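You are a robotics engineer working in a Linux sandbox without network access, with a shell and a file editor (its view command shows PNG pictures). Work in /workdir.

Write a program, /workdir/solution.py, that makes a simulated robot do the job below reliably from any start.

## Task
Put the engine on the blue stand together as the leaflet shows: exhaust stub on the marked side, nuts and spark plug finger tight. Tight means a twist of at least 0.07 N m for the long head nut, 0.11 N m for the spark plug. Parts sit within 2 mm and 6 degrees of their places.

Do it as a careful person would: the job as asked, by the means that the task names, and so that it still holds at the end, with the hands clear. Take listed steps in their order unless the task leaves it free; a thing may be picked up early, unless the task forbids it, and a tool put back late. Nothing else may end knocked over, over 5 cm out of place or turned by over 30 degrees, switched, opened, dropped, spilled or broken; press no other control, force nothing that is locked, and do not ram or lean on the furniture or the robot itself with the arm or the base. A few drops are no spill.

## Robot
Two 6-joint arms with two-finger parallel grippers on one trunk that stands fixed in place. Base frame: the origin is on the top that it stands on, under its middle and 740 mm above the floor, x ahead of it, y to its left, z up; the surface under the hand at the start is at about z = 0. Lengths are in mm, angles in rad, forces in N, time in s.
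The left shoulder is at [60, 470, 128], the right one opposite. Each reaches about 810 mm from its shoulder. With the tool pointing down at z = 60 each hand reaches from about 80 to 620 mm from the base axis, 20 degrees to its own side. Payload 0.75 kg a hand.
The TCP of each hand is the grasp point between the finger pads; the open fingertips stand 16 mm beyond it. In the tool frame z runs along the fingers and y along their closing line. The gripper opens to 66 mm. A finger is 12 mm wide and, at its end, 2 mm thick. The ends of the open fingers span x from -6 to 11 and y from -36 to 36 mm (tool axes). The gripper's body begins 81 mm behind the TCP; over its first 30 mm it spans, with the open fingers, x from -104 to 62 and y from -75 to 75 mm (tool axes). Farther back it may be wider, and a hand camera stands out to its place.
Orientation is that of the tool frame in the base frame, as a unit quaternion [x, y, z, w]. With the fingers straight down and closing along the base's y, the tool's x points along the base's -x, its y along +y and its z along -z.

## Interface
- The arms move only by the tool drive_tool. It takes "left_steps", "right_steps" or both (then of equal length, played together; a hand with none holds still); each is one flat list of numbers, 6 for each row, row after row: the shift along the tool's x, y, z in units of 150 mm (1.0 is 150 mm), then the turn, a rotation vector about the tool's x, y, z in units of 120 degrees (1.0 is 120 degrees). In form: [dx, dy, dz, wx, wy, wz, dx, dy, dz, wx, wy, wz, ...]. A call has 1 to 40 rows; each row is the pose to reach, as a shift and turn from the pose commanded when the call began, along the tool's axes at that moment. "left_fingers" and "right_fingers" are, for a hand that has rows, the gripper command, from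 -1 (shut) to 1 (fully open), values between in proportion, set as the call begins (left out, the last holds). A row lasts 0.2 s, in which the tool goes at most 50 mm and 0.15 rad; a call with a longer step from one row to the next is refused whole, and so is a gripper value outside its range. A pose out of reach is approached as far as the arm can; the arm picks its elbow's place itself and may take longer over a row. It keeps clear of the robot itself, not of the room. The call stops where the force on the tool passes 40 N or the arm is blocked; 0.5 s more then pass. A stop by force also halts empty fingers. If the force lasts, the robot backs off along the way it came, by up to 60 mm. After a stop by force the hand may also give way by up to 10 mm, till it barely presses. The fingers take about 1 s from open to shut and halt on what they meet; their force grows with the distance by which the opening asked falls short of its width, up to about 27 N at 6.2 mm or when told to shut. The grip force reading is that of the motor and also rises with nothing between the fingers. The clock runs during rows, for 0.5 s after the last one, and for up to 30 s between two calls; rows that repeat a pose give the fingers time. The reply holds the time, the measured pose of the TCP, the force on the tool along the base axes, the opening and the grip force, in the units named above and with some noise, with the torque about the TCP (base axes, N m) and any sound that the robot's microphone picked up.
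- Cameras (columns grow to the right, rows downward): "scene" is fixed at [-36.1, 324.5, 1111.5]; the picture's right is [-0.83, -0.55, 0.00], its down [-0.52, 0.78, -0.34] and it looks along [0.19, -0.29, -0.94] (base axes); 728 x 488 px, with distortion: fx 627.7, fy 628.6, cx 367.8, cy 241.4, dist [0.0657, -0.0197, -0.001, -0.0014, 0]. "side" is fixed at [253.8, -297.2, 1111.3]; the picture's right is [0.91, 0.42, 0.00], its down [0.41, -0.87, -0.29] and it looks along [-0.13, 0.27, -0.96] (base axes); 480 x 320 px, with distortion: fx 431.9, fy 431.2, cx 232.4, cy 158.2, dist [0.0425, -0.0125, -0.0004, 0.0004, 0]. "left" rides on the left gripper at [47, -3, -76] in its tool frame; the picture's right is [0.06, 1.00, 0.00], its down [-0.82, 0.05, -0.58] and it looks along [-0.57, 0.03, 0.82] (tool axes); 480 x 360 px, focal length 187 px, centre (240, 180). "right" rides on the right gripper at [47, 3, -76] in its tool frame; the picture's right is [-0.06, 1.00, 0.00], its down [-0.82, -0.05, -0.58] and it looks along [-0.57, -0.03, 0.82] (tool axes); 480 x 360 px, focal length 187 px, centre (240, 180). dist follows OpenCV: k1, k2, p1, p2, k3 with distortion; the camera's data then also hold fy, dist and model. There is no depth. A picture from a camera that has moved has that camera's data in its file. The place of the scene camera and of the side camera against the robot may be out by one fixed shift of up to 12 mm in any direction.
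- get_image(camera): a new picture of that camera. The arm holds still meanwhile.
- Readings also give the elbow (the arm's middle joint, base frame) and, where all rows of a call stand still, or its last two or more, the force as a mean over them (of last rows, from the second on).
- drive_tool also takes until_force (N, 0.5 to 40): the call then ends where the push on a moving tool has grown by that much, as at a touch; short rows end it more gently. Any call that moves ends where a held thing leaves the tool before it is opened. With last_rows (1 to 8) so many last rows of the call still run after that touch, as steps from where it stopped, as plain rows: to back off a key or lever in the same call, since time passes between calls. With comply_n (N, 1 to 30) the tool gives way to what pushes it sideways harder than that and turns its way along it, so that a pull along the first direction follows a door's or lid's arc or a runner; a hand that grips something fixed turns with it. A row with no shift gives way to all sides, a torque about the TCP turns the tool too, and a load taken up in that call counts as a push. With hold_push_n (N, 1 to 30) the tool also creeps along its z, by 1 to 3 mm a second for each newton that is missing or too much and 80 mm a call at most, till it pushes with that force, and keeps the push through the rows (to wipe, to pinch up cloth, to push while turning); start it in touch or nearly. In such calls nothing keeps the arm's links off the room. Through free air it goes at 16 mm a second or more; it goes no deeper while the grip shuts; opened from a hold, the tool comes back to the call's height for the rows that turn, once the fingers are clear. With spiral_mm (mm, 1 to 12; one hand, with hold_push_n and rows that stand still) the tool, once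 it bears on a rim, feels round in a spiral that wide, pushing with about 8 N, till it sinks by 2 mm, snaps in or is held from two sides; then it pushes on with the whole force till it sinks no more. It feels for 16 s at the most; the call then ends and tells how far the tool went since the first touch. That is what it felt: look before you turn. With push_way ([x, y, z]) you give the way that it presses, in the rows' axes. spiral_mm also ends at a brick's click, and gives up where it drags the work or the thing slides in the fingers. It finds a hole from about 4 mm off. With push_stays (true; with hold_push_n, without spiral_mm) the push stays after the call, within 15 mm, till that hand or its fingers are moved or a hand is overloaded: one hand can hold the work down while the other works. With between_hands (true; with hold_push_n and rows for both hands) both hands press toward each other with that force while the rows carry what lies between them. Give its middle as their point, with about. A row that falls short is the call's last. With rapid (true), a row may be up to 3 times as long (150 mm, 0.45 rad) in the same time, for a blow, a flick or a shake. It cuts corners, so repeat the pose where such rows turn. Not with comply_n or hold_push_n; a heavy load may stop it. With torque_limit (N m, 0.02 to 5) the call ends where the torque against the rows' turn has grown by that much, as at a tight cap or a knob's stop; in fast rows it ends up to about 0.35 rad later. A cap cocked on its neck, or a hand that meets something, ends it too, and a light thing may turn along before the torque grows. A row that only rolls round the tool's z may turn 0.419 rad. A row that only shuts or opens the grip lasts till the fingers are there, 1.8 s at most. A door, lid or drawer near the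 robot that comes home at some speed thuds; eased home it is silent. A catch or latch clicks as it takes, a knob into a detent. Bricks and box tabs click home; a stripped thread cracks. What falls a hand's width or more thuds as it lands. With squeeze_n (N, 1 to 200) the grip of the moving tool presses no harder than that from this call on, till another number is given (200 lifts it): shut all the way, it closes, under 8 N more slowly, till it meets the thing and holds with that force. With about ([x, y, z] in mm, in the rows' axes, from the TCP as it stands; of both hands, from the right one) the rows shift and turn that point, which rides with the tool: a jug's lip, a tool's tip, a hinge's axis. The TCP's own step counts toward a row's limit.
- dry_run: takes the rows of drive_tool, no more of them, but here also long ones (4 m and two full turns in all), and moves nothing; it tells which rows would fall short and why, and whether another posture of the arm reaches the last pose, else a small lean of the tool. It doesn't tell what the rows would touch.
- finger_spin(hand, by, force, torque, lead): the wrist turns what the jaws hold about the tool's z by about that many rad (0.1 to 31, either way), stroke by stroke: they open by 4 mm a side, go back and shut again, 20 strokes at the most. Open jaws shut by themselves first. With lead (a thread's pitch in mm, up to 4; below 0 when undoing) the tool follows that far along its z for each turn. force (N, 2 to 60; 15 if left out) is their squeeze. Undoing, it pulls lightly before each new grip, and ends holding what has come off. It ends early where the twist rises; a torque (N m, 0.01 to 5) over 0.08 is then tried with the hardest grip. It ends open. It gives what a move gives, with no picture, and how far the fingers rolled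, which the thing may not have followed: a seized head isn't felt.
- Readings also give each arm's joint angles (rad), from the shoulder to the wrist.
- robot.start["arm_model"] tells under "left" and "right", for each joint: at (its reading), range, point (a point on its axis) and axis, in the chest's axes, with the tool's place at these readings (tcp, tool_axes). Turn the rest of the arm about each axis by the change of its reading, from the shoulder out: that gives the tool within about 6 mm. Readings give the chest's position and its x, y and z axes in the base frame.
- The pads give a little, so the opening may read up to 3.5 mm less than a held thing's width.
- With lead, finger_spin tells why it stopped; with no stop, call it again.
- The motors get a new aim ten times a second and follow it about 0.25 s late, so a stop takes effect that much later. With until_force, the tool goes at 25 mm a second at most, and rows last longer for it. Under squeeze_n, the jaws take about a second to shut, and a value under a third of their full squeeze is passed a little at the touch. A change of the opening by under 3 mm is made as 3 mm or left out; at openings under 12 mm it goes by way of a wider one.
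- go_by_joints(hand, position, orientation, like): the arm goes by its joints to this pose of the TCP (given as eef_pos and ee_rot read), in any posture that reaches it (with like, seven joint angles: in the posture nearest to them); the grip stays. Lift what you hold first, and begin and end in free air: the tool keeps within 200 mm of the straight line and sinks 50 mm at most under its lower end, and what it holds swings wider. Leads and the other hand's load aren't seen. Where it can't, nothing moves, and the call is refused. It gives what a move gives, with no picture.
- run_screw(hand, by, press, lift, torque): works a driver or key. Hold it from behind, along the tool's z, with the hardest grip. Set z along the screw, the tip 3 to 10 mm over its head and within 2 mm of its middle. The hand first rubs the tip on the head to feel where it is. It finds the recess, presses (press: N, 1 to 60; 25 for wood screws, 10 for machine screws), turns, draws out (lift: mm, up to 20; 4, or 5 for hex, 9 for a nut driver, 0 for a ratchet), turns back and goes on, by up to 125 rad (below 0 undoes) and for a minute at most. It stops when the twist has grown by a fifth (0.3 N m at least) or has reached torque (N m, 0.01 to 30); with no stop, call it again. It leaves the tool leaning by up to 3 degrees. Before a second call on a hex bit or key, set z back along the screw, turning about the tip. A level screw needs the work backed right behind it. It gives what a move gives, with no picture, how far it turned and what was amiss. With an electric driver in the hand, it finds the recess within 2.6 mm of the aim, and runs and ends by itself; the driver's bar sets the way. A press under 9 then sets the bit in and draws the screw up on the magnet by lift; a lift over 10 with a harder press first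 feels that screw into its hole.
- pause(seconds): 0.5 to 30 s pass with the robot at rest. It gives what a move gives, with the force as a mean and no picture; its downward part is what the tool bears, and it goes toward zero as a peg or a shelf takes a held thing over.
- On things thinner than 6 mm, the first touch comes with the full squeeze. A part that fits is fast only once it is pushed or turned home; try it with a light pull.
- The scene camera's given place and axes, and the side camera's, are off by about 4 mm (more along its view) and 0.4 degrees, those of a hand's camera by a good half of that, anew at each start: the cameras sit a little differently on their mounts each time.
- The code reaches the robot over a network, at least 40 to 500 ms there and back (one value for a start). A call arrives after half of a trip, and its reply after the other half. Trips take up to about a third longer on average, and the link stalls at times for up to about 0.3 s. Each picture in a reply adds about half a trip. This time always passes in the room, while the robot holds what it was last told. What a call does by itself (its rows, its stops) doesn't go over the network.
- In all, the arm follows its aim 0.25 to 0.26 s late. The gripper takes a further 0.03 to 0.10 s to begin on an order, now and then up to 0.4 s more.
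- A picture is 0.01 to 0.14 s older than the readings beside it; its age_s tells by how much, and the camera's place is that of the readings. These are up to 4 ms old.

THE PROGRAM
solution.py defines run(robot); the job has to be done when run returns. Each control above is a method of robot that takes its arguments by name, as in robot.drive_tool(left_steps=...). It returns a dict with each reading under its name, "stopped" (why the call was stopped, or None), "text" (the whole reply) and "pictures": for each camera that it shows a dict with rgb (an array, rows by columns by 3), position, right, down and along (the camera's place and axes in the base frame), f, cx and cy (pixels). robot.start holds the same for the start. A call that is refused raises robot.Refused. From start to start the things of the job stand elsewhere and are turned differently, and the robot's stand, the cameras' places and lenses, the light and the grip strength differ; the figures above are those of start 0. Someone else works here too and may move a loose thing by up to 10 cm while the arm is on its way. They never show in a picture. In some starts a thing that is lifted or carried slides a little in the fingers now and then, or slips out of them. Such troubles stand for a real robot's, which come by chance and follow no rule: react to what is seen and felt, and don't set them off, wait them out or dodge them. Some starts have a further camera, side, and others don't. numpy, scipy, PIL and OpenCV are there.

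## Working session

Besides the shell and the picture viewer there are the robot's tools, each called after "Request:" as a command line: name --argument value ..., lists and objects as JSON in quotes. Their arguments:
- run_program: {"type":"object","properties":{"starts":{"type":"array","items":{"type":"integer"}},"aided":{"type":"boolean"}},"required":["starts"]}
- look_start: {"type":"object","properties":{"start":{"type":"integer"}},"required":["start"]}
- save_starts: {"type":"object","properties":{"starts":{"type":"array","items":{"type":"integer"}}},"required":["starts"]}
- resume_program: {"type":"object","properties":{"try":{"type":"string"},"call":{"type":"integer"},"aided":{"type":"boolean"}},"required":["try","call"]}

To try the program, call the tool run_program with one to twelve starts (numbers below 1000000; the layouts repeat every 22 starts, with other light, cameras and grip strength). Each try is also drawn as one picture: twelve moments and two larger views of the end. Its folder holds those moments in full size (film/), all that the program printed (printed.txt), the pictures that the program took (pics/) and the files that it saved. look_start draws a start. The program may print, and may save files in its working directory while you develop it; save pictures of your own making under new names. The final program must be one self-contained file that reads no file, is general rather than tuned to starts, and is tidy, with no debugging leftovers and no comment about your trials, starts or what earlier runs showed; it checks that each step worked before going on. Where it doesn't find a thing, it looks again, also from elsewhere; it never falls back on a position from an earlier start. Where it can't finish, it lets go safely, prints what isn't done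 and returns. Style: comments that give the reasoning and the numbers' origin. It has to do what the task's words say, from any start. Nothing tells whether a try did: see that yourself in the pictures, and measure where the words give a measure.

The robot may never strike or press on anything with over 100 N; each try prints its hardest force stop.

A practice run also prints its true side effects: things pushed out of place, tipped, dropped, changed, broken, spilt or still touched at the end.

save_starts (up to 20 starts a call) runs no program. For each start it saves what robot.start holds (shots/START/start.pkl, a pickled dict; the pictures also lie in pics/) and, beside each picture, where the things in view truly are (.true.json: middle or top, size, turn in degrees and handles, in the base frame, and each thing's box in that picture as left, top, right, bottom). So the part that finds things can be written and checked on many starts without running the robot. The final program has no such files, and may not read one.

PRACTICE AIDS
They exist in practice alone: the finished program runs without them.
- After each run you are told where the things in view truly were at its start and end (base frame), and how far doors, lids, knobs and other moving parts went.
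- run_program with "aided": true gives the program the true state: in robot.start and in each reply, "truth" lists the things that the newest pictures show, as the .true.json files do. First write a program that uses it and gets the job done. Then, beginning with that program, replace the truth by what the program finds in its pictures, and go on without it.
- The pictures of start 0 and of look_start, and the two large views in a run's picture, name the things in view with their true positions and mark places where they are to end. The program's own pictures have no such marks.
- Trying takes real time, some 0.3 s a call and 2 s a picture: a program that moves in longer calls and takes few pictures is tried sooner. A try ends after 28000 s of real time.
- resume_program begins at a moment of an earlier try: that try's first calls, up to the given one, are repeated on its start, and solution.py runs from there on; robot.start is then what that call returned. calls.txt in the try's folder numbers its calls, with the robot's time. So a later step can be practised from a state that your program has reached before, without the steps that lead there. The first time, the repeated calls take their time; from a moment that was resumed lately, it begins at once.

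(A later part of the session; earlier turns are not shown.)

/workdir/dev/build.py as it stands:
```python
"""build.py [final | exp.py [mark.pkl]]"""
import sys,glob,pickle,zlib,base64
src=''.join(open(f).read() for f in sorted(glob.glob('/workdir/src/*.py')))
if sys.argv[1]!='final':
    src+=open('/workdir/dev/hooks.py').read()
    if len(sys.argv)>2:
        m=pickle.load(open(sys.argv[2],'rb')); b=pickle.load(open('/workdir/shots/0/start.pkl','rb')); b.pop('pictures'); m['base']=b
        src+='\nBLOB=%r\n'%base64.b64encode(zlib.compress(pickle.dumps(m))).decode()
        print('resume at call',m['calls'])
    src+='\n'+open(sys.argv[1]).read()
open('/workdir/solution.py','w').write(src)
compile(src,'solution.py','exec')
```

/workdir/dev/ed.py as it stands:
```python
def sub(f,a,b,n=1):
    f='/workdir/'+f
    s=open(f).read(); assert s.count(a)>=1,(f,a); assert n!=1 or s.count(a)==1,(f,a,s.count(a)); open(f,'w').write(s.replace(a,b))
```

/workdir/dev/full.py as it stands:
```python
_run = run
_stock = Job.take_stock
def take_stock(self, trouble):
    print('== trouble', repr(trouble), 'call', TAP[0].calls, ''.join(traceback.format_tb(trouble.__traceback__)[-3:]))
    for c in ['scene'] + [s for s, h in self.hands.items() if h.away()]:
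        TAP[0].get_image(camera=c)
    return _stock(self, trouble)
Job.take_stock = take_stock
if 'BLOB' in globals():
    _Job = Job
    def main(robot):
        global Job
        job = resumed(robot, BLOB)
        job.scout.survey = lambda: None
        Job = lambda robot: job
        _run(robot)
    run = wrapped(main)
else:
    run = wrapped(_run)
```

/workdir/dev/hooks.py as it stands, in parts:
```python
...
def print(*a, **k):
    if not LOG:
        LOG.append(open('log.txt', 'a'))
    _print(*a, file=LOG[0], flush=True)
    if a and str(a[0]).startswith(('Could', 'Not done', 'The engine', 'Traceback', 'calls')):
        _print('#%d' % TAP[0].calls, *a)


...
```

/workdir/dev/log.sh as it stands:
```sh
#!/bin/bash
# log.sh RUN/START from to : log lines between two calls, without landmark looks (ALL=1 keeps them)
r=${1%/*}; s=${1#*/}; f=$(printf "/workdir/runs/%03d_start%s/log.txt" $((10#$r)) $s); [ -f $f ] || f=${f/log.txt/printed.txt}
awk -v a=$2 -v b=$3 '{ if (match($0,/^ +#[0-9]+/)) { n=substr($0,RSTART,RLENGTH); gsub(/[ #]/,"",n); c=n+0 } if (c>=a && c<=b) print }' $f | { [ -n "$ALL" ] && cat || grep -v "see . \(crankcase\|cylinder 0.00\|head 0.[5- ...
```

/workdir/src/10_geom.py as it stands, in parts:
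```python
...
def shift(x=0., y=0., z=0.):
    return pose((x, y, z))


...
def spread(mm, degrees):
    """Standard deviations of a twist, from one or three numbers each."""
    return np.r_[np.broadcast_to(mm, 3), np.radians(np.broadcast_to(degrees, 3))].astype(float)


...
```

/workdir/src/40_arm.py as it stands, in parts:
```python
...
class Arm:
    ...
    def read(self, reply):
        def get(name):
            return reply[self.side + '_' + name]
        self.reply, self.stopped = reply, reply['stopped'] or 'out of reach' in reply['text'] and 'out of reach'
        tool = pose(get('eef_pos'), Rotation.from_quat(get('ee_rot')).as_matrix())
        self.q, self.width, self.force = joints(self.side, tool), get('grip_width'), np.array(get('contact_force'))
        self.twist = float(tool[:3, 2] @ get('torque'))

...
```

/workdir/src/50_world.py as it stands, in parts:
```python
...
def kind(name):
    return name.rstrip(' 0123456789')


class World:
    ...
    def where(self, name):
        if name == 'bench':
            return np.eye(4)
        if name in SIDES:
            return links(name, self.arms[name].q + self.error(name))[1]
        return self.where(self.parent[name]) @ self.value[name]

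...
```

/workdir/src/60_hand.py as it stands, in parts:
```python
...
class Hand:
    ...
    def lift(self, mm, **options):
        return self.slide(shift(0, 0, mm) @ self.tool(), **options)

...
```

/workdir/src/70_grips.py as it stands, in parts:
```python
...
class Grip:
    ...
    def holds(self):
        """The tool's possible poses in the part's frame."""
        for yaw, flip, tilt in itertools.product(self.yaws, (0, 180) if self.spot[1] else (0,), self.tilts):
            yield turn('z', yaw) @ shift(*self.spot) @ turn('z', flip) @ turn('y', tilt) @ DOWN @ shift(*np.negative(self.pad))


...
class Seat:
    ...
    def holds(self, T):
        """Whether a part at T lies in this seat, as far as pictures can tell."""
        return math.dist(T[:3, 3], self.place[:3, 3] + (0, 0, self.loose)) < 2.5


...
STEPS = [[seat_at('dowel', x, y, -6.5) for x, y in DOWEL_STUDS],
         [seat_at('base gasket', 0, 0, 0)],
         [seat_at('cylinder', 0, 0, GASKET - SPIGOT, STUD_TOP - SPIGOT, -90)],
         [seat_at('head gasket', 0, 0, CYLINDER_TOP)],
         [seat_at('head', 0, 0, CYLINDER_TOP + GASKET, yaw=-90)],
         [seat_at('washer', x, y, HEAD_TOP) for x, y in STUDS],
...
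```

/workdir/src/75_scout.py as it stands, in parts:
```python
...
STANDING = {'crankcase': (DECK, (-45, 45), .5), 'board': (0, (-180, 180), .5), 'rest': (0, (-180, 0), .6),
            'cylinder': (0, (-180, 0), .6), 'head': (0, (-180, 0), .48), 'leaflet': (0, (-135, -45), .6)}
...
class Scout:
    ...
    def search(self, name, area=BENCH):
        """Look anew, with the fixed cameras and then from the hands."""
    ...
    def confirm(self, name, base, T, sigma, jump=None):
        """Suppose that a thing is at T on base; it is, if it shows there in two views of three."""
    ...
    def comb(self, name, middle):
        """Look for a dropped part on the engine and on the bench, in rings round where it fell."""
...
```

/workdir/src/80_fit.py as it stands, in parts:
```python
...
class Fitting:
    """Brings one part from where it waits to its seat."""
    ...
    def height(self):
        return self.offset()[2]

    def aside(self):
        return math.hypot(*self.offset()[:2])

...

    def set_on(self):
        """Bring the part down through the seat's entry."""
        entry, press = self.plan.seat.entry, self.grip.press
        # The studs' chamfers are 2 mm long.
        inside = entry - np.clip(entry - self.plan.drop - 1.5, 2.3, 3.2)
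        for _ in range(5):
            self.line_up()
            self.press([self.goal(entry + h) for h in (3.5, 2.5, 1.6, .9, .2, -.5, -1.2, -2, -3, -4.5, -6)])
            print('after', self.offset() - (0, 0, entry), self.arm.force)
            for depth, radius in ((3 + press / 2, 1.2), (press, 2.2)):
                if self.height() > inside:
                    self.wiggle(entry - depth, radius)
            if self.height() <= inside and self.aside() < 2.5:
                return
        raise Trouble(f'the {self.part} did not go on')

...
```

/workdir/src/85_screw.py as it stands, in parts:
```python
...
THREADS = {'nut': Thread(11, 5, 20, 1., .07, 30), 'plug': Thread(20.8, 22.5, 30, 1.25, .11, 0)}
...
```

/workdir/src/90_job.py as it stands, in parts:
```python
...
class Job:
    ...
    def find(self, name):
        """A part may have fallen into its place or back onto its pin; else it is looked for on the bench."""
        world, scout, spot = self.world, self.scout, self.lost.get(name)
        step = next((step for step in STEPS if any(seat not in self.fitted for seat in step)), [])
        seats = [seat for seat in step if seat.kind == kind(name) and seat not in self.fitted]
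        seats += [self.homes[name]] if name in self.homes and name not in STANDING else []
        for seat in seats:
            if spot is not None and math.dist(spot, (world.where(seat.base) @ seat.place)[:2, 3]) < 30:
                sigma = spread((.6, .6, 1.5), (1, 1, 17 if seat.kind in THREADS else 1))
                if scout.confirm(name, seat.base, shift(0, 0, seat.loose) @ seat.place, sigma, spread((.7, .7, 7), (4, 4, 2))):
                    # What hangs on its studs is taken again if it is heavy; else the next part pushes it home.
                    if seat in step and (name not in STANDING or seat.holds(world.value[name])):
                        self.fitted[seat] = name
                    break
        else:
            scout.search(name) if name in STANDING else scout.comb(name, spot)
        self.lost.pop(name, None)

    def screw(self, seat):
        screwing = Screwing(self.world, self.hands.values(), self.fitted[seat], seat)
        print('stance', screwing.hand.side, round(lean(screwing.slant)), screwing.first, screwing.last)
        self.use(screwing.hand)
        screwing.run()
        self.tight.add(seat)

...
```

Request:
resume_program --try "027_start15" --call 690

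```text
start 15: the program ran to its end; ended at 1875 s after 249 calls; force stops 0; side effects: none; picture: runs/028_start15/film.png
truly, at the start (base frame, mm): base gasket middle [38.0, 302.0, 22.0], turned -104.0 degrees; cylinder middle [195.0, 232.0, 39.0], turned -67.0 degrees; head gasket middle [12.0, 201.0, 22.0], turned -104.0 degrees; cylinder head middle [269.0, 340.0, 11.0], turned -94.0 degrees; head washer middle [197.0, -157.0, 22.0], turned -83.0 degrees; head washer middle [203.0, -207.0, 22.0], turned -83.0 degrees; head washer middle [209.0, -257.0, 22.0], turned -83.0 degrees; head washer middle [215.0, -306.0, 22.0], turned -83.0 degrees; long head nut middle [247.0, -152.0, 22.0], turned -83.0 degrees; long head nut middle [253.0, -201.0, 22.0], turned -83.0 degrees; long head nut middle [259.0, -251.0, 22.0], turned -83.0 degrees; long head nut middle [264.0, -301.0, 22.0], turned -83.0 degrees; spark plug middle [163.0, -297.0, 52.0], turned -83.0 degrees; engine leaflet middle [471.0, 314.0, 133.0], turned -84.0 degrees; engine parts board middle [211.0, -231.0, 14.0], turned -83.0 degrees
truly, at the end (base frame, mm): base gasket middle [200.0, 20.0, 118.0], turned -89.0 degrees; cylinder middle [195.0, 20.0, 148.0], turned -90.0 degrees; head gasket middle [200.0, 19.0, 187.0], turned 0.0 degrees; cylinder head middle [201.0, 20.0, 199.0], turned -90.0 degrees; long head nut middle [224.0, 44.0, 221.0], turned 165.0 degrees; long head nut middle [176.0, -4.0, 221.0], turned -167.0 degrees; long head nut middle [176.0, 44.0, 221.0], turned 169.0 degrees; long head nut middle [224.0, -4.0, 227.0], turned 180.0 degrees; spark plug middle [160.0, -301.0, 52.0], turned -82.0 degrees; engine leaflet middle [471.0, 314.0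, 133.0], turned -84.0 degrees; engine parts board middle [205.0, -234.0, 14.0], turned -82.0 degrees
#761 Could not put on a nut: the right arm was stopped: stopped in row 6 (right hand): the held thing left the tool; the commanded pose is now the measured one.
#804 Could not find the nut: the nut is not where it was.
#847 Could not find the nut: the nut is not where it was.
#890 Could not find the nut: the nut is not where it was.
#933 Could not find the nut: the nut is not where it was.
#939 Not done: find the nut; put on a nut; tighten a nut; put on a plug; tighten a plug.
#939 calls 939 robot s 1875.2 real s 2054 cpu 208 rss 163
```

```bash
cd /workdir; dev/log.sh 28/15 690 806 | cut -c1-170
```

```text
 #692 t1265 l n26 by [-34.54 104.65 59.96] miss [0.54 1.85 -2.06] F [0.2 -2.6 1.7]
 #693 see l cylinder 0.78 moved [-0.32 0.75 -0.16 0.09 0.05 0.02]
 #694 t1270 l n8 by [136.45 -29.39 -187.62] miss [0.85 -0.11 -0.38] F [-0.5 -1.1 1.6]
 #695 see l cylinder 0.19 moved [0. 0. 0. 0. 0. 0.]
 #695 see l head 0.00 moved [0. 0. 0. 0. 0. 0.]
 #696 t1275 l n5 by [-25.86 114.48 -20.35] miss [-1.44 -2.18 -0.15] F [2.5 -3. -0.7]
 #697 see l cylinder 0.72 moved [-0.23 -0.54 -0.09 -0.05 0.02 -0.07]
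 #697 see l head 0.29 moved [0. 0. 0. 0. 0. 0.]
 #698 t1280 l n4 by [-108.57 2.18 -0.17] miss [-0.53 0.12 1.07] F [1.9 -1.5 -0.4]
 #699 see l cylinder 0.49 moved [-0.05 -0.02 -0.14 0. 0.02 -0.]
 #699 see l head 0.35 moved [0. 0. 0. 0. 0. 0.]
 #700 t1284 l n3 by [-31.32 -54.55 36.65] miss [-0.18 -0.55 0.55] F [0.1 0.7 -1.7]
 #701 see l cylinder 0.86 moved [-0.43 -0.29 -0.92 -0.05 0.12 -0.03]
 #701 see l head 0.00 moved [0. 0. 0. 0. 0. 0.]
 #703 t1292 l n22 by [144.5 345.2 167.5] miss [-0.2 1.6 0.9] F [-0.5 0.2 -1.6]
 #704 t1297 r n19 by [-155.31 298.43 -185.9] miss [4.81 1.67 -0.3] F [0.3 0.7 2.]
 #705 see r cylinder 0.68 moved [0.04 -0.06 -0.12 -0.01 -0.01 0.]
 #705 see r head 0.18 moved [0. 0. 0. 0. 0. 0.]
 suspect nut 9 0.71 [227.08 -75.45 5.5] 115.0286546792049 90.0
 #707 t1307 r n26 by [41.77 11.37 -67.14] miss [-0.07 1.23 1.34] F [-1.3 -2.7 0.5]
 #708 see r head 0.00 moved [0. 0. 0. 0. 0. 0.]
 #708 see r nut 9 0.80 moved [-0.46 -0.13 0. 0.33 0.62 -0.23]
 confirm nut 9 bench [np.float64(0.8042510580733577)] [227.13 -75.41 5.82]
 #710 t1314 r n20 by [52.4 17.85 6.53] miss [-0.3 0.15 -1.03] F [-3. -2.8 0.1]
 #711 see r cylinder 0.73 moved [0.43 -0.1 0.29 0.04 0.03 0.06]
 #711 see r head 0.08 moved [0. 0. 0. 0. 0. 0.]
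 #711 see r nut 9 0.38 moved [0. 0. 0. 0. 0. 0.]
 confirm nut 9 bench [np.float64(0.8042510580733577), np.float64(0.37540374417130024)] [227.03 -75.45 5.81]
 #713 t1322 r n29 by [14.09 4.89 -6.58] miss [0.21 -0.09 0.28] F [-2.1 -4.6 -1.6]
 #714 see r head 0.00 moved [0. 0. 0. 0. 0. 0.]
 #714 see r nut 9 0.81 moved [-0.31 0.49 0.16 -0.21 -0.41 0.16]
 confirm nut 9 bench [np.float64(0.8042510580733577), np.float64(0.37540374417130024), np.float64(0.8060883856991491)] [226.92 -75.48 5.93]
== mark fit nut 13 call 714 t 1322.5 real 1375 cpu 19 16:00:54
plan nut 9 right crankcase drop 5.3 merit 3.29 tilt -75
 #715 t1324 r fingers 21.0 -> 21.0 force 0.1 moved [0.2 0.4 0.1]
 #716 t1327 r n8 by [-38.18 5.53 27.41] miss [-0.22 0.67 -0.91] F [2.2 2.4 -1.5]
 #717 see r nut 9 0.75 moved [0.26 0.45 -0.23 -0.16 1.12 -0.07]
 #718 t1330 r n6 by [0.32 -0.88 -58.23] miss [-1.22 0.58 0.53] F [0.4 0.6 1.6]
 #719 see r nut 9 0.78 moved [0.17 -0.16 0.28 0.09 -0.18 0.14]
 #720 drive_tool: {'until_force': 8} stopped in row 10 (right hand): the force on the tool changed by as much as was asked; the commanded pose now lie
 #720 t1334 r n9 by [1.8 -1.06 -22.31] miss [-0.6 0.16 2.51] F [0.4 -0.2 0.1]
 #721 see r nut 9 0.74 moved [0.12 0.05 0.23 -0.31 -0.46 -0.43]
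take miss [0.69 -0.36 -0.35]
 #722 t1336 r fingers 0.0 -> 11.5 force 33.1 moved [-0.2 -0.3 -0.]
 #723 see r right 0.53 moved [0. 0. 0. 0. 0. 0.]
 #723 see r nut 9 0.69 moved [0.32 0.68 -0.41 0.08 0.36 -0.26]
 #724 t1338 r n5 by [-0.44 0.46 39.81] miss [-0.76 0.24 -2.31] F [1.1 -0.6 -2.]
 #725 see r head 0.00 moved [0. 0. 0. 0. 0. 0.]
 #725 see r nut 9 0.67 moved [-0.07 0. -0.3 0.08 -0.85 0.23]
 #728 t1350 r n42 by [8.82 67.66 205.56] miss [0.38 -0.26 -2.26] F [0.5 0.7 1.5]
 #729 see r cylinder 0.15 moved [0. 0. 0. 0. 0. 0.]
 #729 see r head 0.39 moved [0. 0. 0. 0. 0. 0.]
 #729 see r nut 9 0.33 moved [0. 0. 0. 0. 0. 0.]
 #730 t1352 r n1 by [-0.12 0.49 -2.71] miss [-0.68 0.11 0.11] F [-0.3 -0.1 0.6]
 #731 t1354 r n3 by [0.72 -0.14 -8.74] miss [0.08 0.54 0.64] F [1.2 0. 1.2]
 #732 see r cylinder 0.89 moved [0.68 -0.05 -0.64 0.01 -0.1 0.07]
 #732 see r head 0.24 moved [0. 0. 0. 0. 0. 0.]
 #732 see r nut 9 0.32 moved [0. 0. 0. 0. 0. 0.]
over [0.1 1.12 5.8]
 #733 t1358 r n11 by [-0.1 -0.95 -11.91] miss [0.5 0.15 3.71] F [2. 0.7 4.9]
 #734 see r cylinder 0.91 moved [0.06 -0.02 -0.19 -0. -0.01 0.01]
 #734 see r head 0.03 moved [0. 0. 0. 0. 0. 0.]
 #734 see r nut 9 0.24 moved [0. 0. 0. 0. 0. 0.]
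after [0.41 0.32 -2.1] [2. 0.7 4.9]
 #735 t1365 r n17 by [-0.51 -0.17 -6.4] miss [0.41 0.07 6.3] F [0. -1.8 5.1]
 #736 see r cylinder 0.92 moved [0.03 -0.05 -0. -0. 0.02 0.02]
 #736 see r head 0.03 moved [0. 0. 0. 0. 0. 0.]
 #736 see r nut 9 0.26 moved [0. 0. 0. 0. 0. 0.]
wiggle [0.34 0.42 7.14] [0. -1.8 5.1]
 #737 t1372 r n17 by [-0.44 -0.11 -8.81] miss [0.54 0.01 8.61] F [-2.6 -2.5 5.2]
 #738 see r cylinder 0.92 moved [0.03 -0.01 -0.07 0.01 -0. 0.01]
 #738 see r head 0.03 moved [0. 0. 0. 0. 0. 0.]
 #738 see r nut 9 0.32 moved [0. 0. 0. 0. 0. 0.]
wiggle [0.44 0.53 7.04] [-2.6 -2.5 5.2]
 #739 t1374 r n2 by [-0.61 0.07 15.67] miss [0.11 0.43 -14.87] F [-1.9 2.4 -16.]
 #740 t1376 r n3 by [-0.09 -0.47 6.25] miss [0.39 0.27 -6.35] F [-1.2 1.7 -1.6]
 #741 see r cylinder 0.90 moved [0.06 -0.06 -0.07 -0. 0. 0.02]
 #741 see r head 0.21 moved [0. 0. 0. 0. 0. 0.]
 #741 see r nut 9 0.29 moved [0. 0. 0. 0. 0. 0.]
over [0.69 0.03 -1.98]
 #742 t1382 r n11 by [-0.38 -0.3 -4.29] miss [0.98 -0.2 3.99] F [-0.6 0.8 3.7]
 #743 see r cylinder 0.93 moved [0.06 -0.04 -0.07 -0. -0. 0.02]
 #743 see r head 0.03 moved [0. 0. 0. 0. 0. 0.]
 #743 see r nut 9 0.31 moved [0. 0. 0. 0. 0. 0.]
after [0.82 0.14 -1.88] [-0.6 0.8 3.7]
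 #744 t1388 r n17 by [-0.99 0.18 -6.54] miss [0.89 -0.08 6.54] F [-3.5 -6.3 1.4]
 #745 see r cylinder 0.90 moved [-0.02 -0.03 -0. -0.01 0.01 0.01]
 #745 see r head 0.03 moved [0. 0. 0. 0. 0. 0.]
 #745 see r nut 9 0.54 moved [-1.82 0.92 0.43 -0.16 15.84 8.73]
wiggle [-0.34 1.97 7.87] [-3.5 -6.3 1.4]
 #746 t1395 r n17 by [-6.17 -0.55 -6.94] miss [3.37 -1.05 8.74] F [-1.2 -4.7 5.]
 #747 see r cylinder 0.89 moved [0.61 -0.14 -0.68 -0.01 -0.12 0.06]
 #747 see r head 0.27 moved [0. 0. 0. 0. 0. 0.]
 #747 see r nut 9 0.46 moved [0.02 0.09 -0.55 0.35 0.93 1.2]
wiggle [3.18 -0.3 6.94] [-1.2 -4.7 5.]
 #748 t1398 r n2 by [-3.96 1.19 15.85] miss [3.46 -0.49 -14.95] F [0.5 1.7 -14.5]
 #749 t1400 r n3 by [-3.4 0.42 6.34] miss [3.7 -0.62 -6.64] F [4.4 0.4 2.4]
 #750 see r cylinder 0.94 moved [0.01 0.03 -0.04 -0.01 -0.01 -0.01]
 #750 see r head 0.25 moved [0. 0. 0. 0. 0. 0.]
 #750 see r nut 9 0.51 moved [0.01 0.11 -0.15 0.64 -0.25 0.6]
over [3.38 -0.81 -2.37]
 #751 t1402 r n2 by [-3.59 0.8 15.52] miss [3.19 -0.6 -15.12] F [1.8 3.6 -13.9]
 #752 t1404 r n3 by [-3.12 0.52 6.52] miss [3.42 -0.72 -6.72] F [4.9 0.5 1.8]
 #753 see r cylinder 0.92 moved [0.13 -0.02 -0.09 0. -0.02 0.01]
 #753 see r head 0.24 moved [0. 0. 0. 0. 0. 0.]
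 #753 see r nut 9 0.55 moved [0.02 0.03 -0.19 0.21 -0.04 0.03]
over [3.43 -0.96 -2.39]
 #754 t1406 r n2 by [-3.48 0.81 15.49] miss [3.28 -0.61 -15.29] F [3. 6.2 -16.8]
 #755 t1408 r n3 by [-3.22 0.54 6.68] miss [3.42 -0.84 -6.88] F [5.5 2.6 0.6]
 #756 see r cylinder 0.93 moved [0.04 0.04 -0.05 0.01 -0.01 -0.]
 #756 see r head 0.25 moved [0. 0. 0. 0. 0. 0.]
 #756 see r nut 9 0.53 moved [-0.01 0.05 -0.04 0.24 -0.07 -0.01]
over [3.33 -0.92 -2.39]
 #757 t1410 r n2 by [-3.41 0.95 15.54] miss [3.01 -0.65 -15.04] F [1.9 5.3 -18.2]
 #758 t1412 r n3 by [-2.95 0.58 6.43] miss [3.15 -0.78 -6.53] F [4.6 2.1 -2.8]
 #759 see r cylinder 0.92 moved [0.04 -0.08 0.04 -0.01 -0. 0.]
 #759 see r head 0.24 moved [0. 0. 0. 0. 0. 0.]
 #759 see r nut 9 0.52 moved [0.05 0.05 -0.28 0.29 -0.27 0.08]
over [3.59 -1.07 -2.47]
 #760 t1414 r n3 by [-0.13 0.11 20.71] miss [-0.07 0.19 -19.11] F [-1.1 6.7 -23.6]
 #761 drive_tool: {} stopped in row 6 (right hand): the held thing left the tool | 
 #761 t1416 r n38 by [1.29 -70.06 -202.15] miss [27.21 34.56 182.85] F [1. 1.5 1.]
Could not put on a nut: the right arm was stopped: stopped in row 6 (right hand): the held thing left the tool.
== trouble Trouble('the right arm was stopped: stopped in row 6 (right hand): the held thing left the tool') call 761 File "solution.py", line 1747, i
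 self.hand.go(self.goal(self.origin.hover))
 self.travel(self.reading(T), **options)

 #764 t1418 r fingers 20.0 -> 19.9 force 0.0 moved [-0.2 0.2 0.1]
 #765 t1420 r n4 by [-0.16 0.17 30.32] miss [0.76 0.33 -0.52] F [-0.7 -0.8 -1.9]
== mark find nut 9 call 765 t 1419.9 real 1493 cpu 34 16:02:51
 #766 t1422 r n4 by [-25.56 1.44 71.78] miss [-1.14 0.16 -0.88] F [2.8 3.1 2.]
 #767 see r cylinder 0.90 moved [0.25 -0.04 -0.24 -0.02 -0.05 -0.01]
 #767 see r head 0.45 moved [-0.17 -0.06 1.16 0.05 0.11 -0.01]
 #768 t1427 r n7 by [55.49 -69.1 -204.81] miss [0.51 -1.3 -2.29] F [0.4 0. 1.7]
 #769 see r cylinder 0.91 moved [-0.56 0.48 1.15 0.02 0.14 -0.09]
 #769 see r head 0.30 moved [0. 0. 0. 0. 0. 0.]
 #770 t1432 r n4 by [86.8 -9.32 2.78] miss [0.7 -1.58 0.52] F [-3.2 -2. 0.6]
 #771 see r head 0.00 moved [0. 0. 0. 0. 0. 0.]
 #772 t1436 r n8 by [-13.28 125.63 0.1] miss [-0.72 1.27 0.6] F [-6. -4.7 -0.7]
 #773 see r head 0.00 moved [0. 0. 0. 0. 0. 0.]
 #774 t1444 r n17 by [-153.74 -73.23 -2.47] miss [1.94 1.53 -1.23] F [0.5 0.8 0.7]
 #775 see r head 0.00 moved [0. 0. 0. 0. 0. 0.]
 #776 t1450 r n4 by [55. -72.35 0.67] miss [2.6 0.45 1.23] F [-2.6 -2.3 0.2]
 #777 see r cylinder 0.89 moved [0.15 0.18 -0.76 0.02 -0.1 -0.02]
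 #777 see r head 0.00 moved [0. 0. 0. 0. 0. 0.]
 #778 t1456 r n11 by [74.21 -66.4 -1.12] miss [0.09 0.1 -0.18] F [3.8 1.4 -0.7]
 #779 see r cylinder 0.86 moved [0.29 0.37 -1.69 0.08 -0.16 -0.02]
 #779 see r head 0.04 moved [0. 0. 0. 0. 0. 0.]
 #780 t1462 r n8 by [137.54 82.23 0.74] miss [-0.84 -0.03 -0.44] F [-3.5 -2.1 -0.5]
 #781 see r head 0.00 moved [0. 0. 0. 0. 0. 0.]
 #782 t1466 r n5 by [-43.49 142.09 1.5] miss [-3.61 1.01 -0.5] F [-4.4 -4.4 -0.7]
 #783 see r head 0.00 moved [0. 0. 0. 0. 0. 0.]
 #784 t1470 r n4 by [-91.19 88.89 1.2] miss [-2.91 0.61 -0.3] F [-4.8 -5.9 0.6]
 #785 see r head 0.00 moved [0. 0. 0. 0. 0. 0.]
 #787 t1479 r n21 by [-31.2 -527.2 200.4] miss [-0. -0.9 -0.4] F [2.3 1.8 2.5]
 #788 t1483 l n16 by [-130.58 -214.8 -204.82] miss [1.68 -0.3 -0.58] F [2.7 -1.3 0.4]
 #789 see l cylinder 0.91 moved [-0.2 -0.46 -0.93 -0.02 0.1 -0.06]
 suspect nut 9 0.54 [163.32 20.49 9.] 75.2183164512145 90.0
 #790 t1489 l n8 by [-70.45 -98.92 -1.01] miss [-1.75 1.82 0.61] F [-1.2 2.2 -1.1]
 #791 see l head 0.00 moved [0. 0. 0. 0. 0. 0.]
 #793 t1497 l n22 by [201.3 310.6 204.9] miss [-0.1 1.8 0.5] F [0.4 -0.8 -1.7]
 #795 t1504 r n26 by [-239.24 326.69 -202.11] miss [3.84 0.61 0.11] F [0.9 0.7 1.]
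 #796 see r head 0.00 moved [0. 0. 0. 0. 0. 0.]
 #797 t1510 r n8 by [54.48 -93.43 -0.91] miss [0.42 1.13 -0.29] F [-3.1 -3.1 -0.6]
 #798 see r head 0.00 moved [0. 0. 0. 0. 0. 0.]
 #799 t1514 r n5 by [118.87 -88.81 -0.64] miss [0.63 0.81 -1.36] F [-3.2 -1.7 -0.8]
 #800 see r head 0.00 moved [0. 0. 0. 0. 0. 0.]
 #801 t1520 r n11 by [114.5 -66.27 2.55] miss [-1.6 0.77 -2.15] F [1.5 0.1 -1.4]
 #802 see r cylinder 0.70 moved [-0.14 0.22 0.19 0. 0.02 -0.02]
 #802 see r head 0.08 moved [0. 0. 0. 0. 0. 0.]
 #803 t1526 r n4 by [99.41 75.45 3.63] miss [-0.41 1.45 -0.93] F [-4.1 -1.8 -0.2]
 #804 see r head 0.00 moved [0. 0. 0. 0. 0. 0.]
Could not find the nut: the nut is not where it was.
== trouble Lost('the nut is not where it was') call 804 File "solution.py", line 2219, in g
 scout.search(name) if name in STANDING else scout.comb(name, spot)
```

```bash
cd /workdir/dev; python3 - <<'E'
from ed import sub
sub('src/80_fit.py','''            if self.height() <= inside and self.aside() < 2.5:
                return
''','''            if self.height() <= inside and self.aside() < 2.5 or self.caught():
                return
''')
sub('src/80_fit.py','''    def set_on(self):''','''    def caught(self):
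        """A light pull: a part that doesn't come up has caught on its stud or thread."""
        before = self.height()
        self.hand.lift(9, free=False)
        print('pull', before, self.height(), self.arm.force)
        return self.height() < before + 2.5

    def set_on(self):''')
sub('src/90_job.py','''        for seat in seats:
            if spot is not None and math.dist(spot, (world.where(seat.base) @ seat.place)[:2, 3]) < 30:
                sigma = spread((.6, .6, 1.5), (1, 1, 17 if seat.kind in THREADS else 1))
                if scout.confirm(name, seat.base, shift(0, 0, seat.loose) @ seat.place, sigma, spread((.7, .7, 7), (4, 4, 2))):
                    # What hangs on its studs is taken again if it is heavy; else the next part pushes it home.
                    if seat in step and (name not in STANDING or seat.holds(world.value[name])):
                        self.fitted[seat] = name
                    break
        else:
''','''        sigma = spread((.6, .6, 1.5), (1, 1, 17 if kind(name) in THREADS else 1))
        for seat in sorted(seats, key=lambda seat: math.dist(spot, (world.where(seat.base) @ seat.place)[:2, 3])):
            if scout.confirm(name, seat.base, shift(0, 0, seat.loose) @ seat.place, sigma, spread((.7, .7, 7), (4, 4, 2))):
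                # What hangs on its studs is taken again if it is heavy; else the next part pushes it home.
                if seat in step and (name not in STANDING or seat.holds(world.value[name])):
                    self.fitted[seat] = name
                break
        else:
''')
sub('src/90_job.py','''        seats = [seat for seat in step if seat.kind == kind(name) and seat not in self.fitted]
''','''        seats = [seat for seat in step if seat.kind == kind(name) and seat not in self.fitted and name in self.lost]
''')
E
cd ..; python3 dev/build.py dev/full.py runs/027_start15/mark_0690.pkl; sed -n '/def find/,/def screw/p' src/90_job.py
```

```text
resume at call 690
    def find(self, name):
        """A part may have fallen into its place or back onto its pin; else it is looked for on the bench."""
        world, scout, spot = self.world, self.scout, self.lost.get(name)
        step = next((step for step in STEPS if any(seat not in self.fitted for seat in step)), [])
        seats = [seat for seat in step if seat.kind == kind(name) and seat not in self.fitted and name in self.lost]
        seats += [self.homes[name]] if name in self.homes and name not in STANDING else []
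        sigma = spread((.6, .6, 1.5), (1, 1, 17 if kind(name) in THREADS else 1))
        for seat in sorted(seats, key=lambda seat: math.dist(spot, (world.where(seat.base) @ seat.place)[:2, 3])):
            if scout.confirm(name, seat.base, shift(0, 0, seat.loose) @ seat.place, sigma, spread((.7, .7, 7), (4, 4, 2))):
                # What hangs on its studs is taken again if it is heavy; else the next part pushes it home.
                if seat in step and (name not in STANDING or seat.holds(world.value[name])):
                    self.fitted[seat] = name
                break
        else:
            scout.search(name) if name in STANDING else scout.comb(name, spot)
        self.lost.pop(name, None)

    def screw(self, seat):
```

```bash
cd /workdir/dev; python3 - <<'E'
from ed import sub
s=open('/workdir/src/90_job.py').read()
a=s.index('    def find(self'); b=s.index('    def screw(self')
s=s[:a]+'''    def find(self, name):
        """A part may have fallen into a seat or back onto its pin; else it is looked for on the bench."""
        world, scout = self.world, self.scout
        step = next((step for step in STEPS if any(seat not in self.fitted for seat in step)), [])
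        seats = [seat for seat in step if seat.kind == kind(name) and seat not in self.fitted and name in self.lost]

        def way(seat):
            return math.dist(self.lost[name], (world.where(seat.base) @ seat.place)[:2, 3])

        # Only a small part bounces far.
        seats = [seat for seat in seats if way(seat) < 60] if name in STANDING else seats + [self.homes[name]]
        sigma = spread((.6, .6, 1.5), (1, 1, 17 if kind(name) in THREADS else 1))
        for seat in sorted(seats, key=way):
            if scout.confirm(name, seat.base, shift(0, 0, seat.loose) @ seat.place, sigma, spread((.7, .7, 7), (4, 4, 2))):
                # What hangs on its studs is taken again if it is heavy; else the next part pushes it home.
                if seat in step and (name not in STANDING or seat.holds(world.value[name])):
                    self.fitted[seat] = name
                break
        else:
            scout.search(name) if name in STANDING else scout.comb(name, self.lost[name])
        self.lost.pop(name, None)

'''+s[b:]
open('/workdir/src/90_job.py','w').write(s)
E
cd ..; python3 dev/build.py dev/full.py runs/027_start15/mark_0690.pkl
```

```text
resume at call 690
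```

Request:
resume_program --try "027_start15" --call 690

```text
start 15: the program ran to its end; ended at 1712 s after 246 calls; force stops 0; side effects: none; picture: runs/029_start15/film.png
truly, at the start (base frame, mm): base gasket middle [38.0, 302.0, 22.0], turned -104.0 degrees; cylinder middle [195.0, 232.0, 39.0], turned -67.0 degrees; head gasket middle [12.0, 201.0, 22.0], turned -104.0 degrees; cylinder head middle [269.0, 340.0, 11.0], turned -94.0 degrees; head washer middle [197.0, -157.0, 22.0], turned -83.0 degrees; head washer middle [203.0, -207.0, 22.0], turned -83.0 degrees; head washer middle [209.0, -257.0, 22.0], turned -83.0 degrees; head washer middle [215.0, -306.0, 22.0], turned -83.0 degrees; long head nut middle [247.0, -152.0, 22.0], turned -83.0 degrees; long head nut middle [253.0, -201.0, 22.0], turned -83.0 degrees; long head nut middle [259.0, -251.0, 22.0], turned -83.0 degrees; long head nut middle [264.0, -301.0, 22.0], turned -83.0 degrees; spark plug middle [163.0, -297.0, 52.0], turned -83.0 degrees; engine leaflet middle [471.0, 314.0, 133.0], turned -84.0 degrees; engine parts board middle [211.0, -231.0, 14.0], turned -83.0 degrees
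truly, at the end (base frame, mm): cylinder middle [195.0, 20.0, 148.0], turned -90.0 degrees; cylinder head middle [201.0, 20.0, 199.0], turned -90.0 degrees; head washer middle [224.0, 44.0, 211.0], turned -113.0 degrees; head washer middle [176.0, -3.0, 211.0], turned -70.0 degrees; head washer middle [224.0, -3.0, 211.0], turned 178.0 degrees; long head nut middle [224.0, 44.0, 221.0], turned 165.0 degrees; long head nut middle [176.0, -4.0, 221.0], turned -167.0 degrees; long head nut middle [176.0, 44.0, 221.0], turned 169.0 degrees; long head nut middle [224.0, -4.0, 221.0], turned -159.0 degrees; spark plug middle [201.0, 20.0, 234.0], turned 179.0 degrees; engine leaflet middle [471.0, 314.0, 133.0], turned -84.0 degrees; engine parts board middle [205.0, -234.0, 14.0], turned -82.0 degrees
#749 Could not put on a nut: the nut is not where it was.
#936 The engine is together.
#936 calls 936 robot s 1711.9 real s 613 cpu 51 rss 164
```

```bash
cd /workdir; dev/log.sh 29/15 722 790 | grep -v "see r \(head\|cylinder\)" | cut -c1-150;  dev/log.sh 29/15 790 940 | grep "stroke\|tighten\|twist\|plan\|over\|after\|pull\|clear"; dev/log.sh 29/15 690 940 | grep -c centre
```

```text
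 #723 t1338 r n40 by [1.9 69.11 201.98] miss [2.8 -0.11 -0.38] F [1.1 -0.2 1.2]
 #724 see r nut 9 0.29 moved [0. 0. 0. 0. 0. 0.]
 #725 t1341 r n1 by [-2.37 0.19 -5.28] miss [0.87 -0.59 2.58] F [4.2 3.7 0.9]
 #726 t1342 r n3 by [-0.81 0.55 -11.2] miss [0.31 0.25 2.3] F [0.1 0.2 1.1]
 #727 see r nut 9 0.49 moved [-1.06 0.42 -0.81 -0.21 6.56 1.26]
over [-0.29 1.45 5.97]
 #728 t1348 r n11 by [-2.23 -0.33 -11.04] miss [-0.67 0.93 6.14] F [2.5 0.2 9.2]
 #729 see r nut 9 0.41 moved [-0.1 0.17 -0.02 0.57 0.55 0.66]
after [-0.87 1.73 0.47] [2.5 0.2 9.2]
 #730 t1354 r n17 by [0.46 -1.12 -8.83] miss [-1.56 0.72 9.13] F [-1.4 -3.6 3.8]
 #731 see r nut 9 0.44 moved [-0.17 0.18 0.03 0.35 -0.04 -0.5]
wiggle [-1.53 1.5 9.89] [-1.4 -3.6 3.8]
 #732 t1360 r n17 by [1.6 -0.77 -11.57] miss [-2.7 0.87 11.57] F [-3.6 -5.7 5.5]
 #733 see r nut 9 0.43 moved [-0.06 0.03 -0.06 -0.08 -0.23 -0.11]
wiggle [-2.7 1.51 9.85] [-3.6 -5.7 5.5]
 #734 t1362 r n1 by [-0.05 0.03 9.11] miss [-1.05 -0.83 4.19] F [-0.6 -1.3 -2.4]
pull 9.854272434049719 22.998489419466964 [-0.6 -1.3 -2.4]
 #735 t1363 r n1 by [3.74 -0.08 -0.58] miss [-1.44 1.38 1.18] F [-2.7 -3.8 -1.3]
 #736 t1364 r n3 by [1.5 -1.43 -9.78] miss [-1.8 0.63 0.58] F [0.5 0.5 1.9]
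 #737 see r nut 9 0.45 moved [-0.05 0.13 0.11 0.36 0.03 -0.34]
over [-1.78 0.57 4.97]
 #738 t1366 r n1 by [1.78 -0.43 8.15] miss [-0.58 0.83 0.35] F [-3.4 -5. -1.3]
 #739 t1368 r n3 by [0.65 -0.88 -8.96] miss [-0.55 0.58 -0.14] F [0.2 0.9 1.7]
 #740 see r nut 9 0.47 moved [-0.12 0.01 0.01 -0.03 0.17 -0.29]
over [-0.68 0.71 4.43]
 #741 t1372 r n11 by [0.72 -0.65 -10.53] miss [-0.22 0.45 6.23] F [1.4 1.6 8.5]
 #742 see r nut 9 0.42 moved [0. -0.11 -0.06 -0.74 -0.18 0.03]
after [-0.62 0.83 0.41] [1.4 1.6 8.5]
 #743 t1378 r n17 by [0.21 -0.79 -8.87] miss [1.59 0.19 5.77] F [-4.2 -6. 1.8]
 #744 see r nut 9 0.39 moved [0. 0. 0. 0. 0. 0.]
wiggle [1.57 0.49 6.64] [-4.2 -6. 1.8]
 #745 t1380 r fingers 21.0 -> 21.0 force 0.0 moved [0.4 0.8 -2.6]
 #746 see r nut 9 0.42 moved [-0.05 0.53 1.37 -0.18 0.19 -0.81]
 #747 t1382 r n1 by [5.16 -2.96 3.69] miss [0.04 1.76 0.21] F [-2.4 -2.1 -0.8]
 #748 t1384 r n2 by [-0.1 0.07 19.7] miss [-0.1 -0.17 4.5] F [-1.1 -0.9 -2.]
 #749 see r nut 9 0.38 moved [0. 0. 0. 0. 0. 0.]
clear [0.13 0.32 6.77] 0.4195308861455905
Could not put on a nut: the nut is not where it was.
== trouble Lost('the nut is not where it was') call 749 File "solution.py", line 2079, in work

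 #752 t1386 r fingers 21.0 -> 21.0 force 0.0 moved [0.2 -0.1 0.8]
 #753 t1387 r n2 by [-0.07 0.02 10.15] miss [0.67 0.78 0.55] F [-4. -4.6 -2.8]
== mark find nut 9 call 753 t 1387.4 real 166 cpu 20 16:17:45
 #754 t1390 r n6 by [1.19 -23.69 21.73] miss [1.21 -0.41 -1.93] F [3.1 2.6 1.4]
 #755 see r right 0.59 moved [0. 0. 0. 0. 0. 0.]
 #755 see r nut 9 0.61 moved [0.12 0.26 0.36 0.11 0.03 -0.33]
 confirm nut 9 crankcase [np.float64(0.6111775057796268)] [221.12 -3.82 217.28]
 #756 t1393 r n5 by [-9.37 21.73 7.68] miss [-0.63 0.27 1.52] F [-2.6 -5.3 -2.8]
 #757 see r nut 9 0.39 moved [0. 0. 0. 0. 0. 0.]
 confirm nut 9 crankcase [np.float64(0.6111775057796268), np.float64(0.38999883608026154)] [221.1 -3.82 217.28]
 #758 t1397 r n11 by [-14.53 -27.25 -8.36] miss [-0.67 1.25 -0.74] F [2.2 2.7 1.5]
 #759 see r nut 9 0.65 moved [-0.2 0.23 -0.14 0.05 0.12 -0.]
 confirm nut 9 crankcase [np.float64(0.6111775057796268), np.float64(0.38999883608026154), np.float64(0.6473613695630238)] [220.91 -3.65 217.17]
== mark screw nut 13 call 759 t 1397.2 real 178 cpu 23 16:17:58
stance right 0 -170 170
 #760 t1400 r fingers 20.0 -> 21.0 force 0.1 moved [-0.4 -0.2 -0.2]
 #762 t1406 r n24 by [5.62 34.15 -25.28] miss [0.98 0.95 2.88] F [-1.4 -6.4 -3.8]
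 #763 see r nut 9 0.70 moved [0.12 -0.13 0.02 0.06 0.03 0.5]
 #765 t1410 r n4 by [-1.66 -4.33 -12.38] miss [-2.24 2.23 3.68] F [4.1 7.7 3.]
 #766 see r nut 9 0.71 moved [0.05 -0.07 -0.02 -0.04 0.02 -0.32]
 #767 t1413 r n7 by [1.82 -2.55 -26.04] miss [-0.42 0.95 2.84] F [2.4 7.4 2.8]
 #768 see r nut 9 0.70 moved [0.04 -0.07 -0.01 0.06 -0.15 0.01]
 centre [-0.3 1.3 2.89] askew -0.2 height 5.74
 #769 t1415 r n1 by [0.45 -1.08 -2.95] miss [0.65 -0.82 1.05] F [0.4 0.5 2.]
 #770 see r nut 9 0.73 moved [0.07 -0.13 -0.01 0.21 -0.08 0.07]
 centre [-0.23 -0.74 1.02] askew -0.2 height 5.67
 #771 t1416 r fingers 0.0 -> 10.1 force 33.1 moved [-0.5 0.8 -0.9]
 #772 t1417 r n1 by [-0.03 -0.04 -2.52] miss [-0.07 -0.36 2.72] F [0.4 0.7 -0.9]
 stroke 311 twist -0.08 width 10.1 False
 #774 t1422 r fingers 20.0 -> 19.9 force 0.0 moved [-0. -0. 0.2]
 #776 see r right 0.60 moved [0. 0. 0. 0. 0. 0.]
 #776 see r nut 9 0.64 moved [-0.02 -0.01 -0.04 0.01 -0.08 0.59]
 centre [-0.88 1.49 3.75] askew -1.0 height 4.76
 #777 t1428 r n2 by [-0.34 -1.39 -3.86] miss [0.44 -0.21 -1.54] F [-0.9 -1.9 0.3]
 #778 see r nut 9 0.68 moved [-0.04 -0.05 -0.04 0. -0.07 -0.42]
 centre [-0.32 -0.17 -1.41] askew 0.1 height 4.73
 #779 t1430 r fingers 0.0 -> 10.1 force 33.2 moved [-0.3 -0. -1.4]
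 #780 t1431 r n1 by [-0.03 -0.03 -2.51] miss [0.03 0.13 2.51] F [2.7 4.9 2.3]
 stroke 300 twist -0.00 width 10.1 False
 #782 t1440 r fingers 20.0 -> 19.9 force 0.1 moved [-0.1 -0.6 0.9]
 #784 see r nut 9 0.67 moved [-0.04 0.02 -0.08 0.04 -0.04 1.69]
 centre [-0.1 0.36 1.33] askew -1.8 height 3.82
 #785 t1445 r fingers 0.0 -> 10.1 force 33.1 moved [0. -0.3 0.2]
 stroke 300 twist -0.03 width 10.1 False
 #787 t1451 r fingers 20.0 -> 19.9 force 0.1 moved [0. 0.1 2.7]
 #789 see r nut 9 0.64 moved [0.02 -0. 0.01 0.05 0.07 -0.5]
 centre [0.76 0.48 6.72] askew 0.2 height 2.98
 #790 t1457 r n2 by [0.86 -0.03 -6.78] miss [0.04 0.63 0.58] F [0.3 1.1 1.1]
 stroke 301 twist -0.02 width 10.1 False
 stroke 299 twist -0.04 width 10.1 False
 stroke 301 twist -0.05 width 10.1 False
 stroke 300 twist -0.04 width 10.1 False
 stroke 73 twist 0.08 width 10.1 True
 tighten idle 0.042 [0.04 0.06 0.08 0.03 0.05 0.08 0.13 0.15 0.14] 10.1
 twist 0.123 height -0.42
plan plug 10 right crankcase drop 6.5 merit 3.49 tilt -20
over [-0.28 -0.36 3.56]
after [1.15 -1.13 -3.5] [2.7 3.8 2.6]
clear [0.68 -0.64 6.64] 0.5720714964803125
 stroke 305 twist -0.09 width 19.6 False
 stroke 299 twist -0.06 width 19.6 False
 stroke 300 twist -0.07 width 19.6 False
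 stroke 301 twist -0.07 width 19.6 False
 stroke 300 twist -0.08 width 19.6 False
 stroke 291 twist 0.23 width 19.6 True
 tighten idle 0.031 [0.08 0.23 0.25 0.24] 19.6
 twist 0.200 height 0.60
27
```

```bash
cd /workdir
python3 dev/build.py dev/full.py; cp -r src /tmp/src_030
```

```text
(no output)
```

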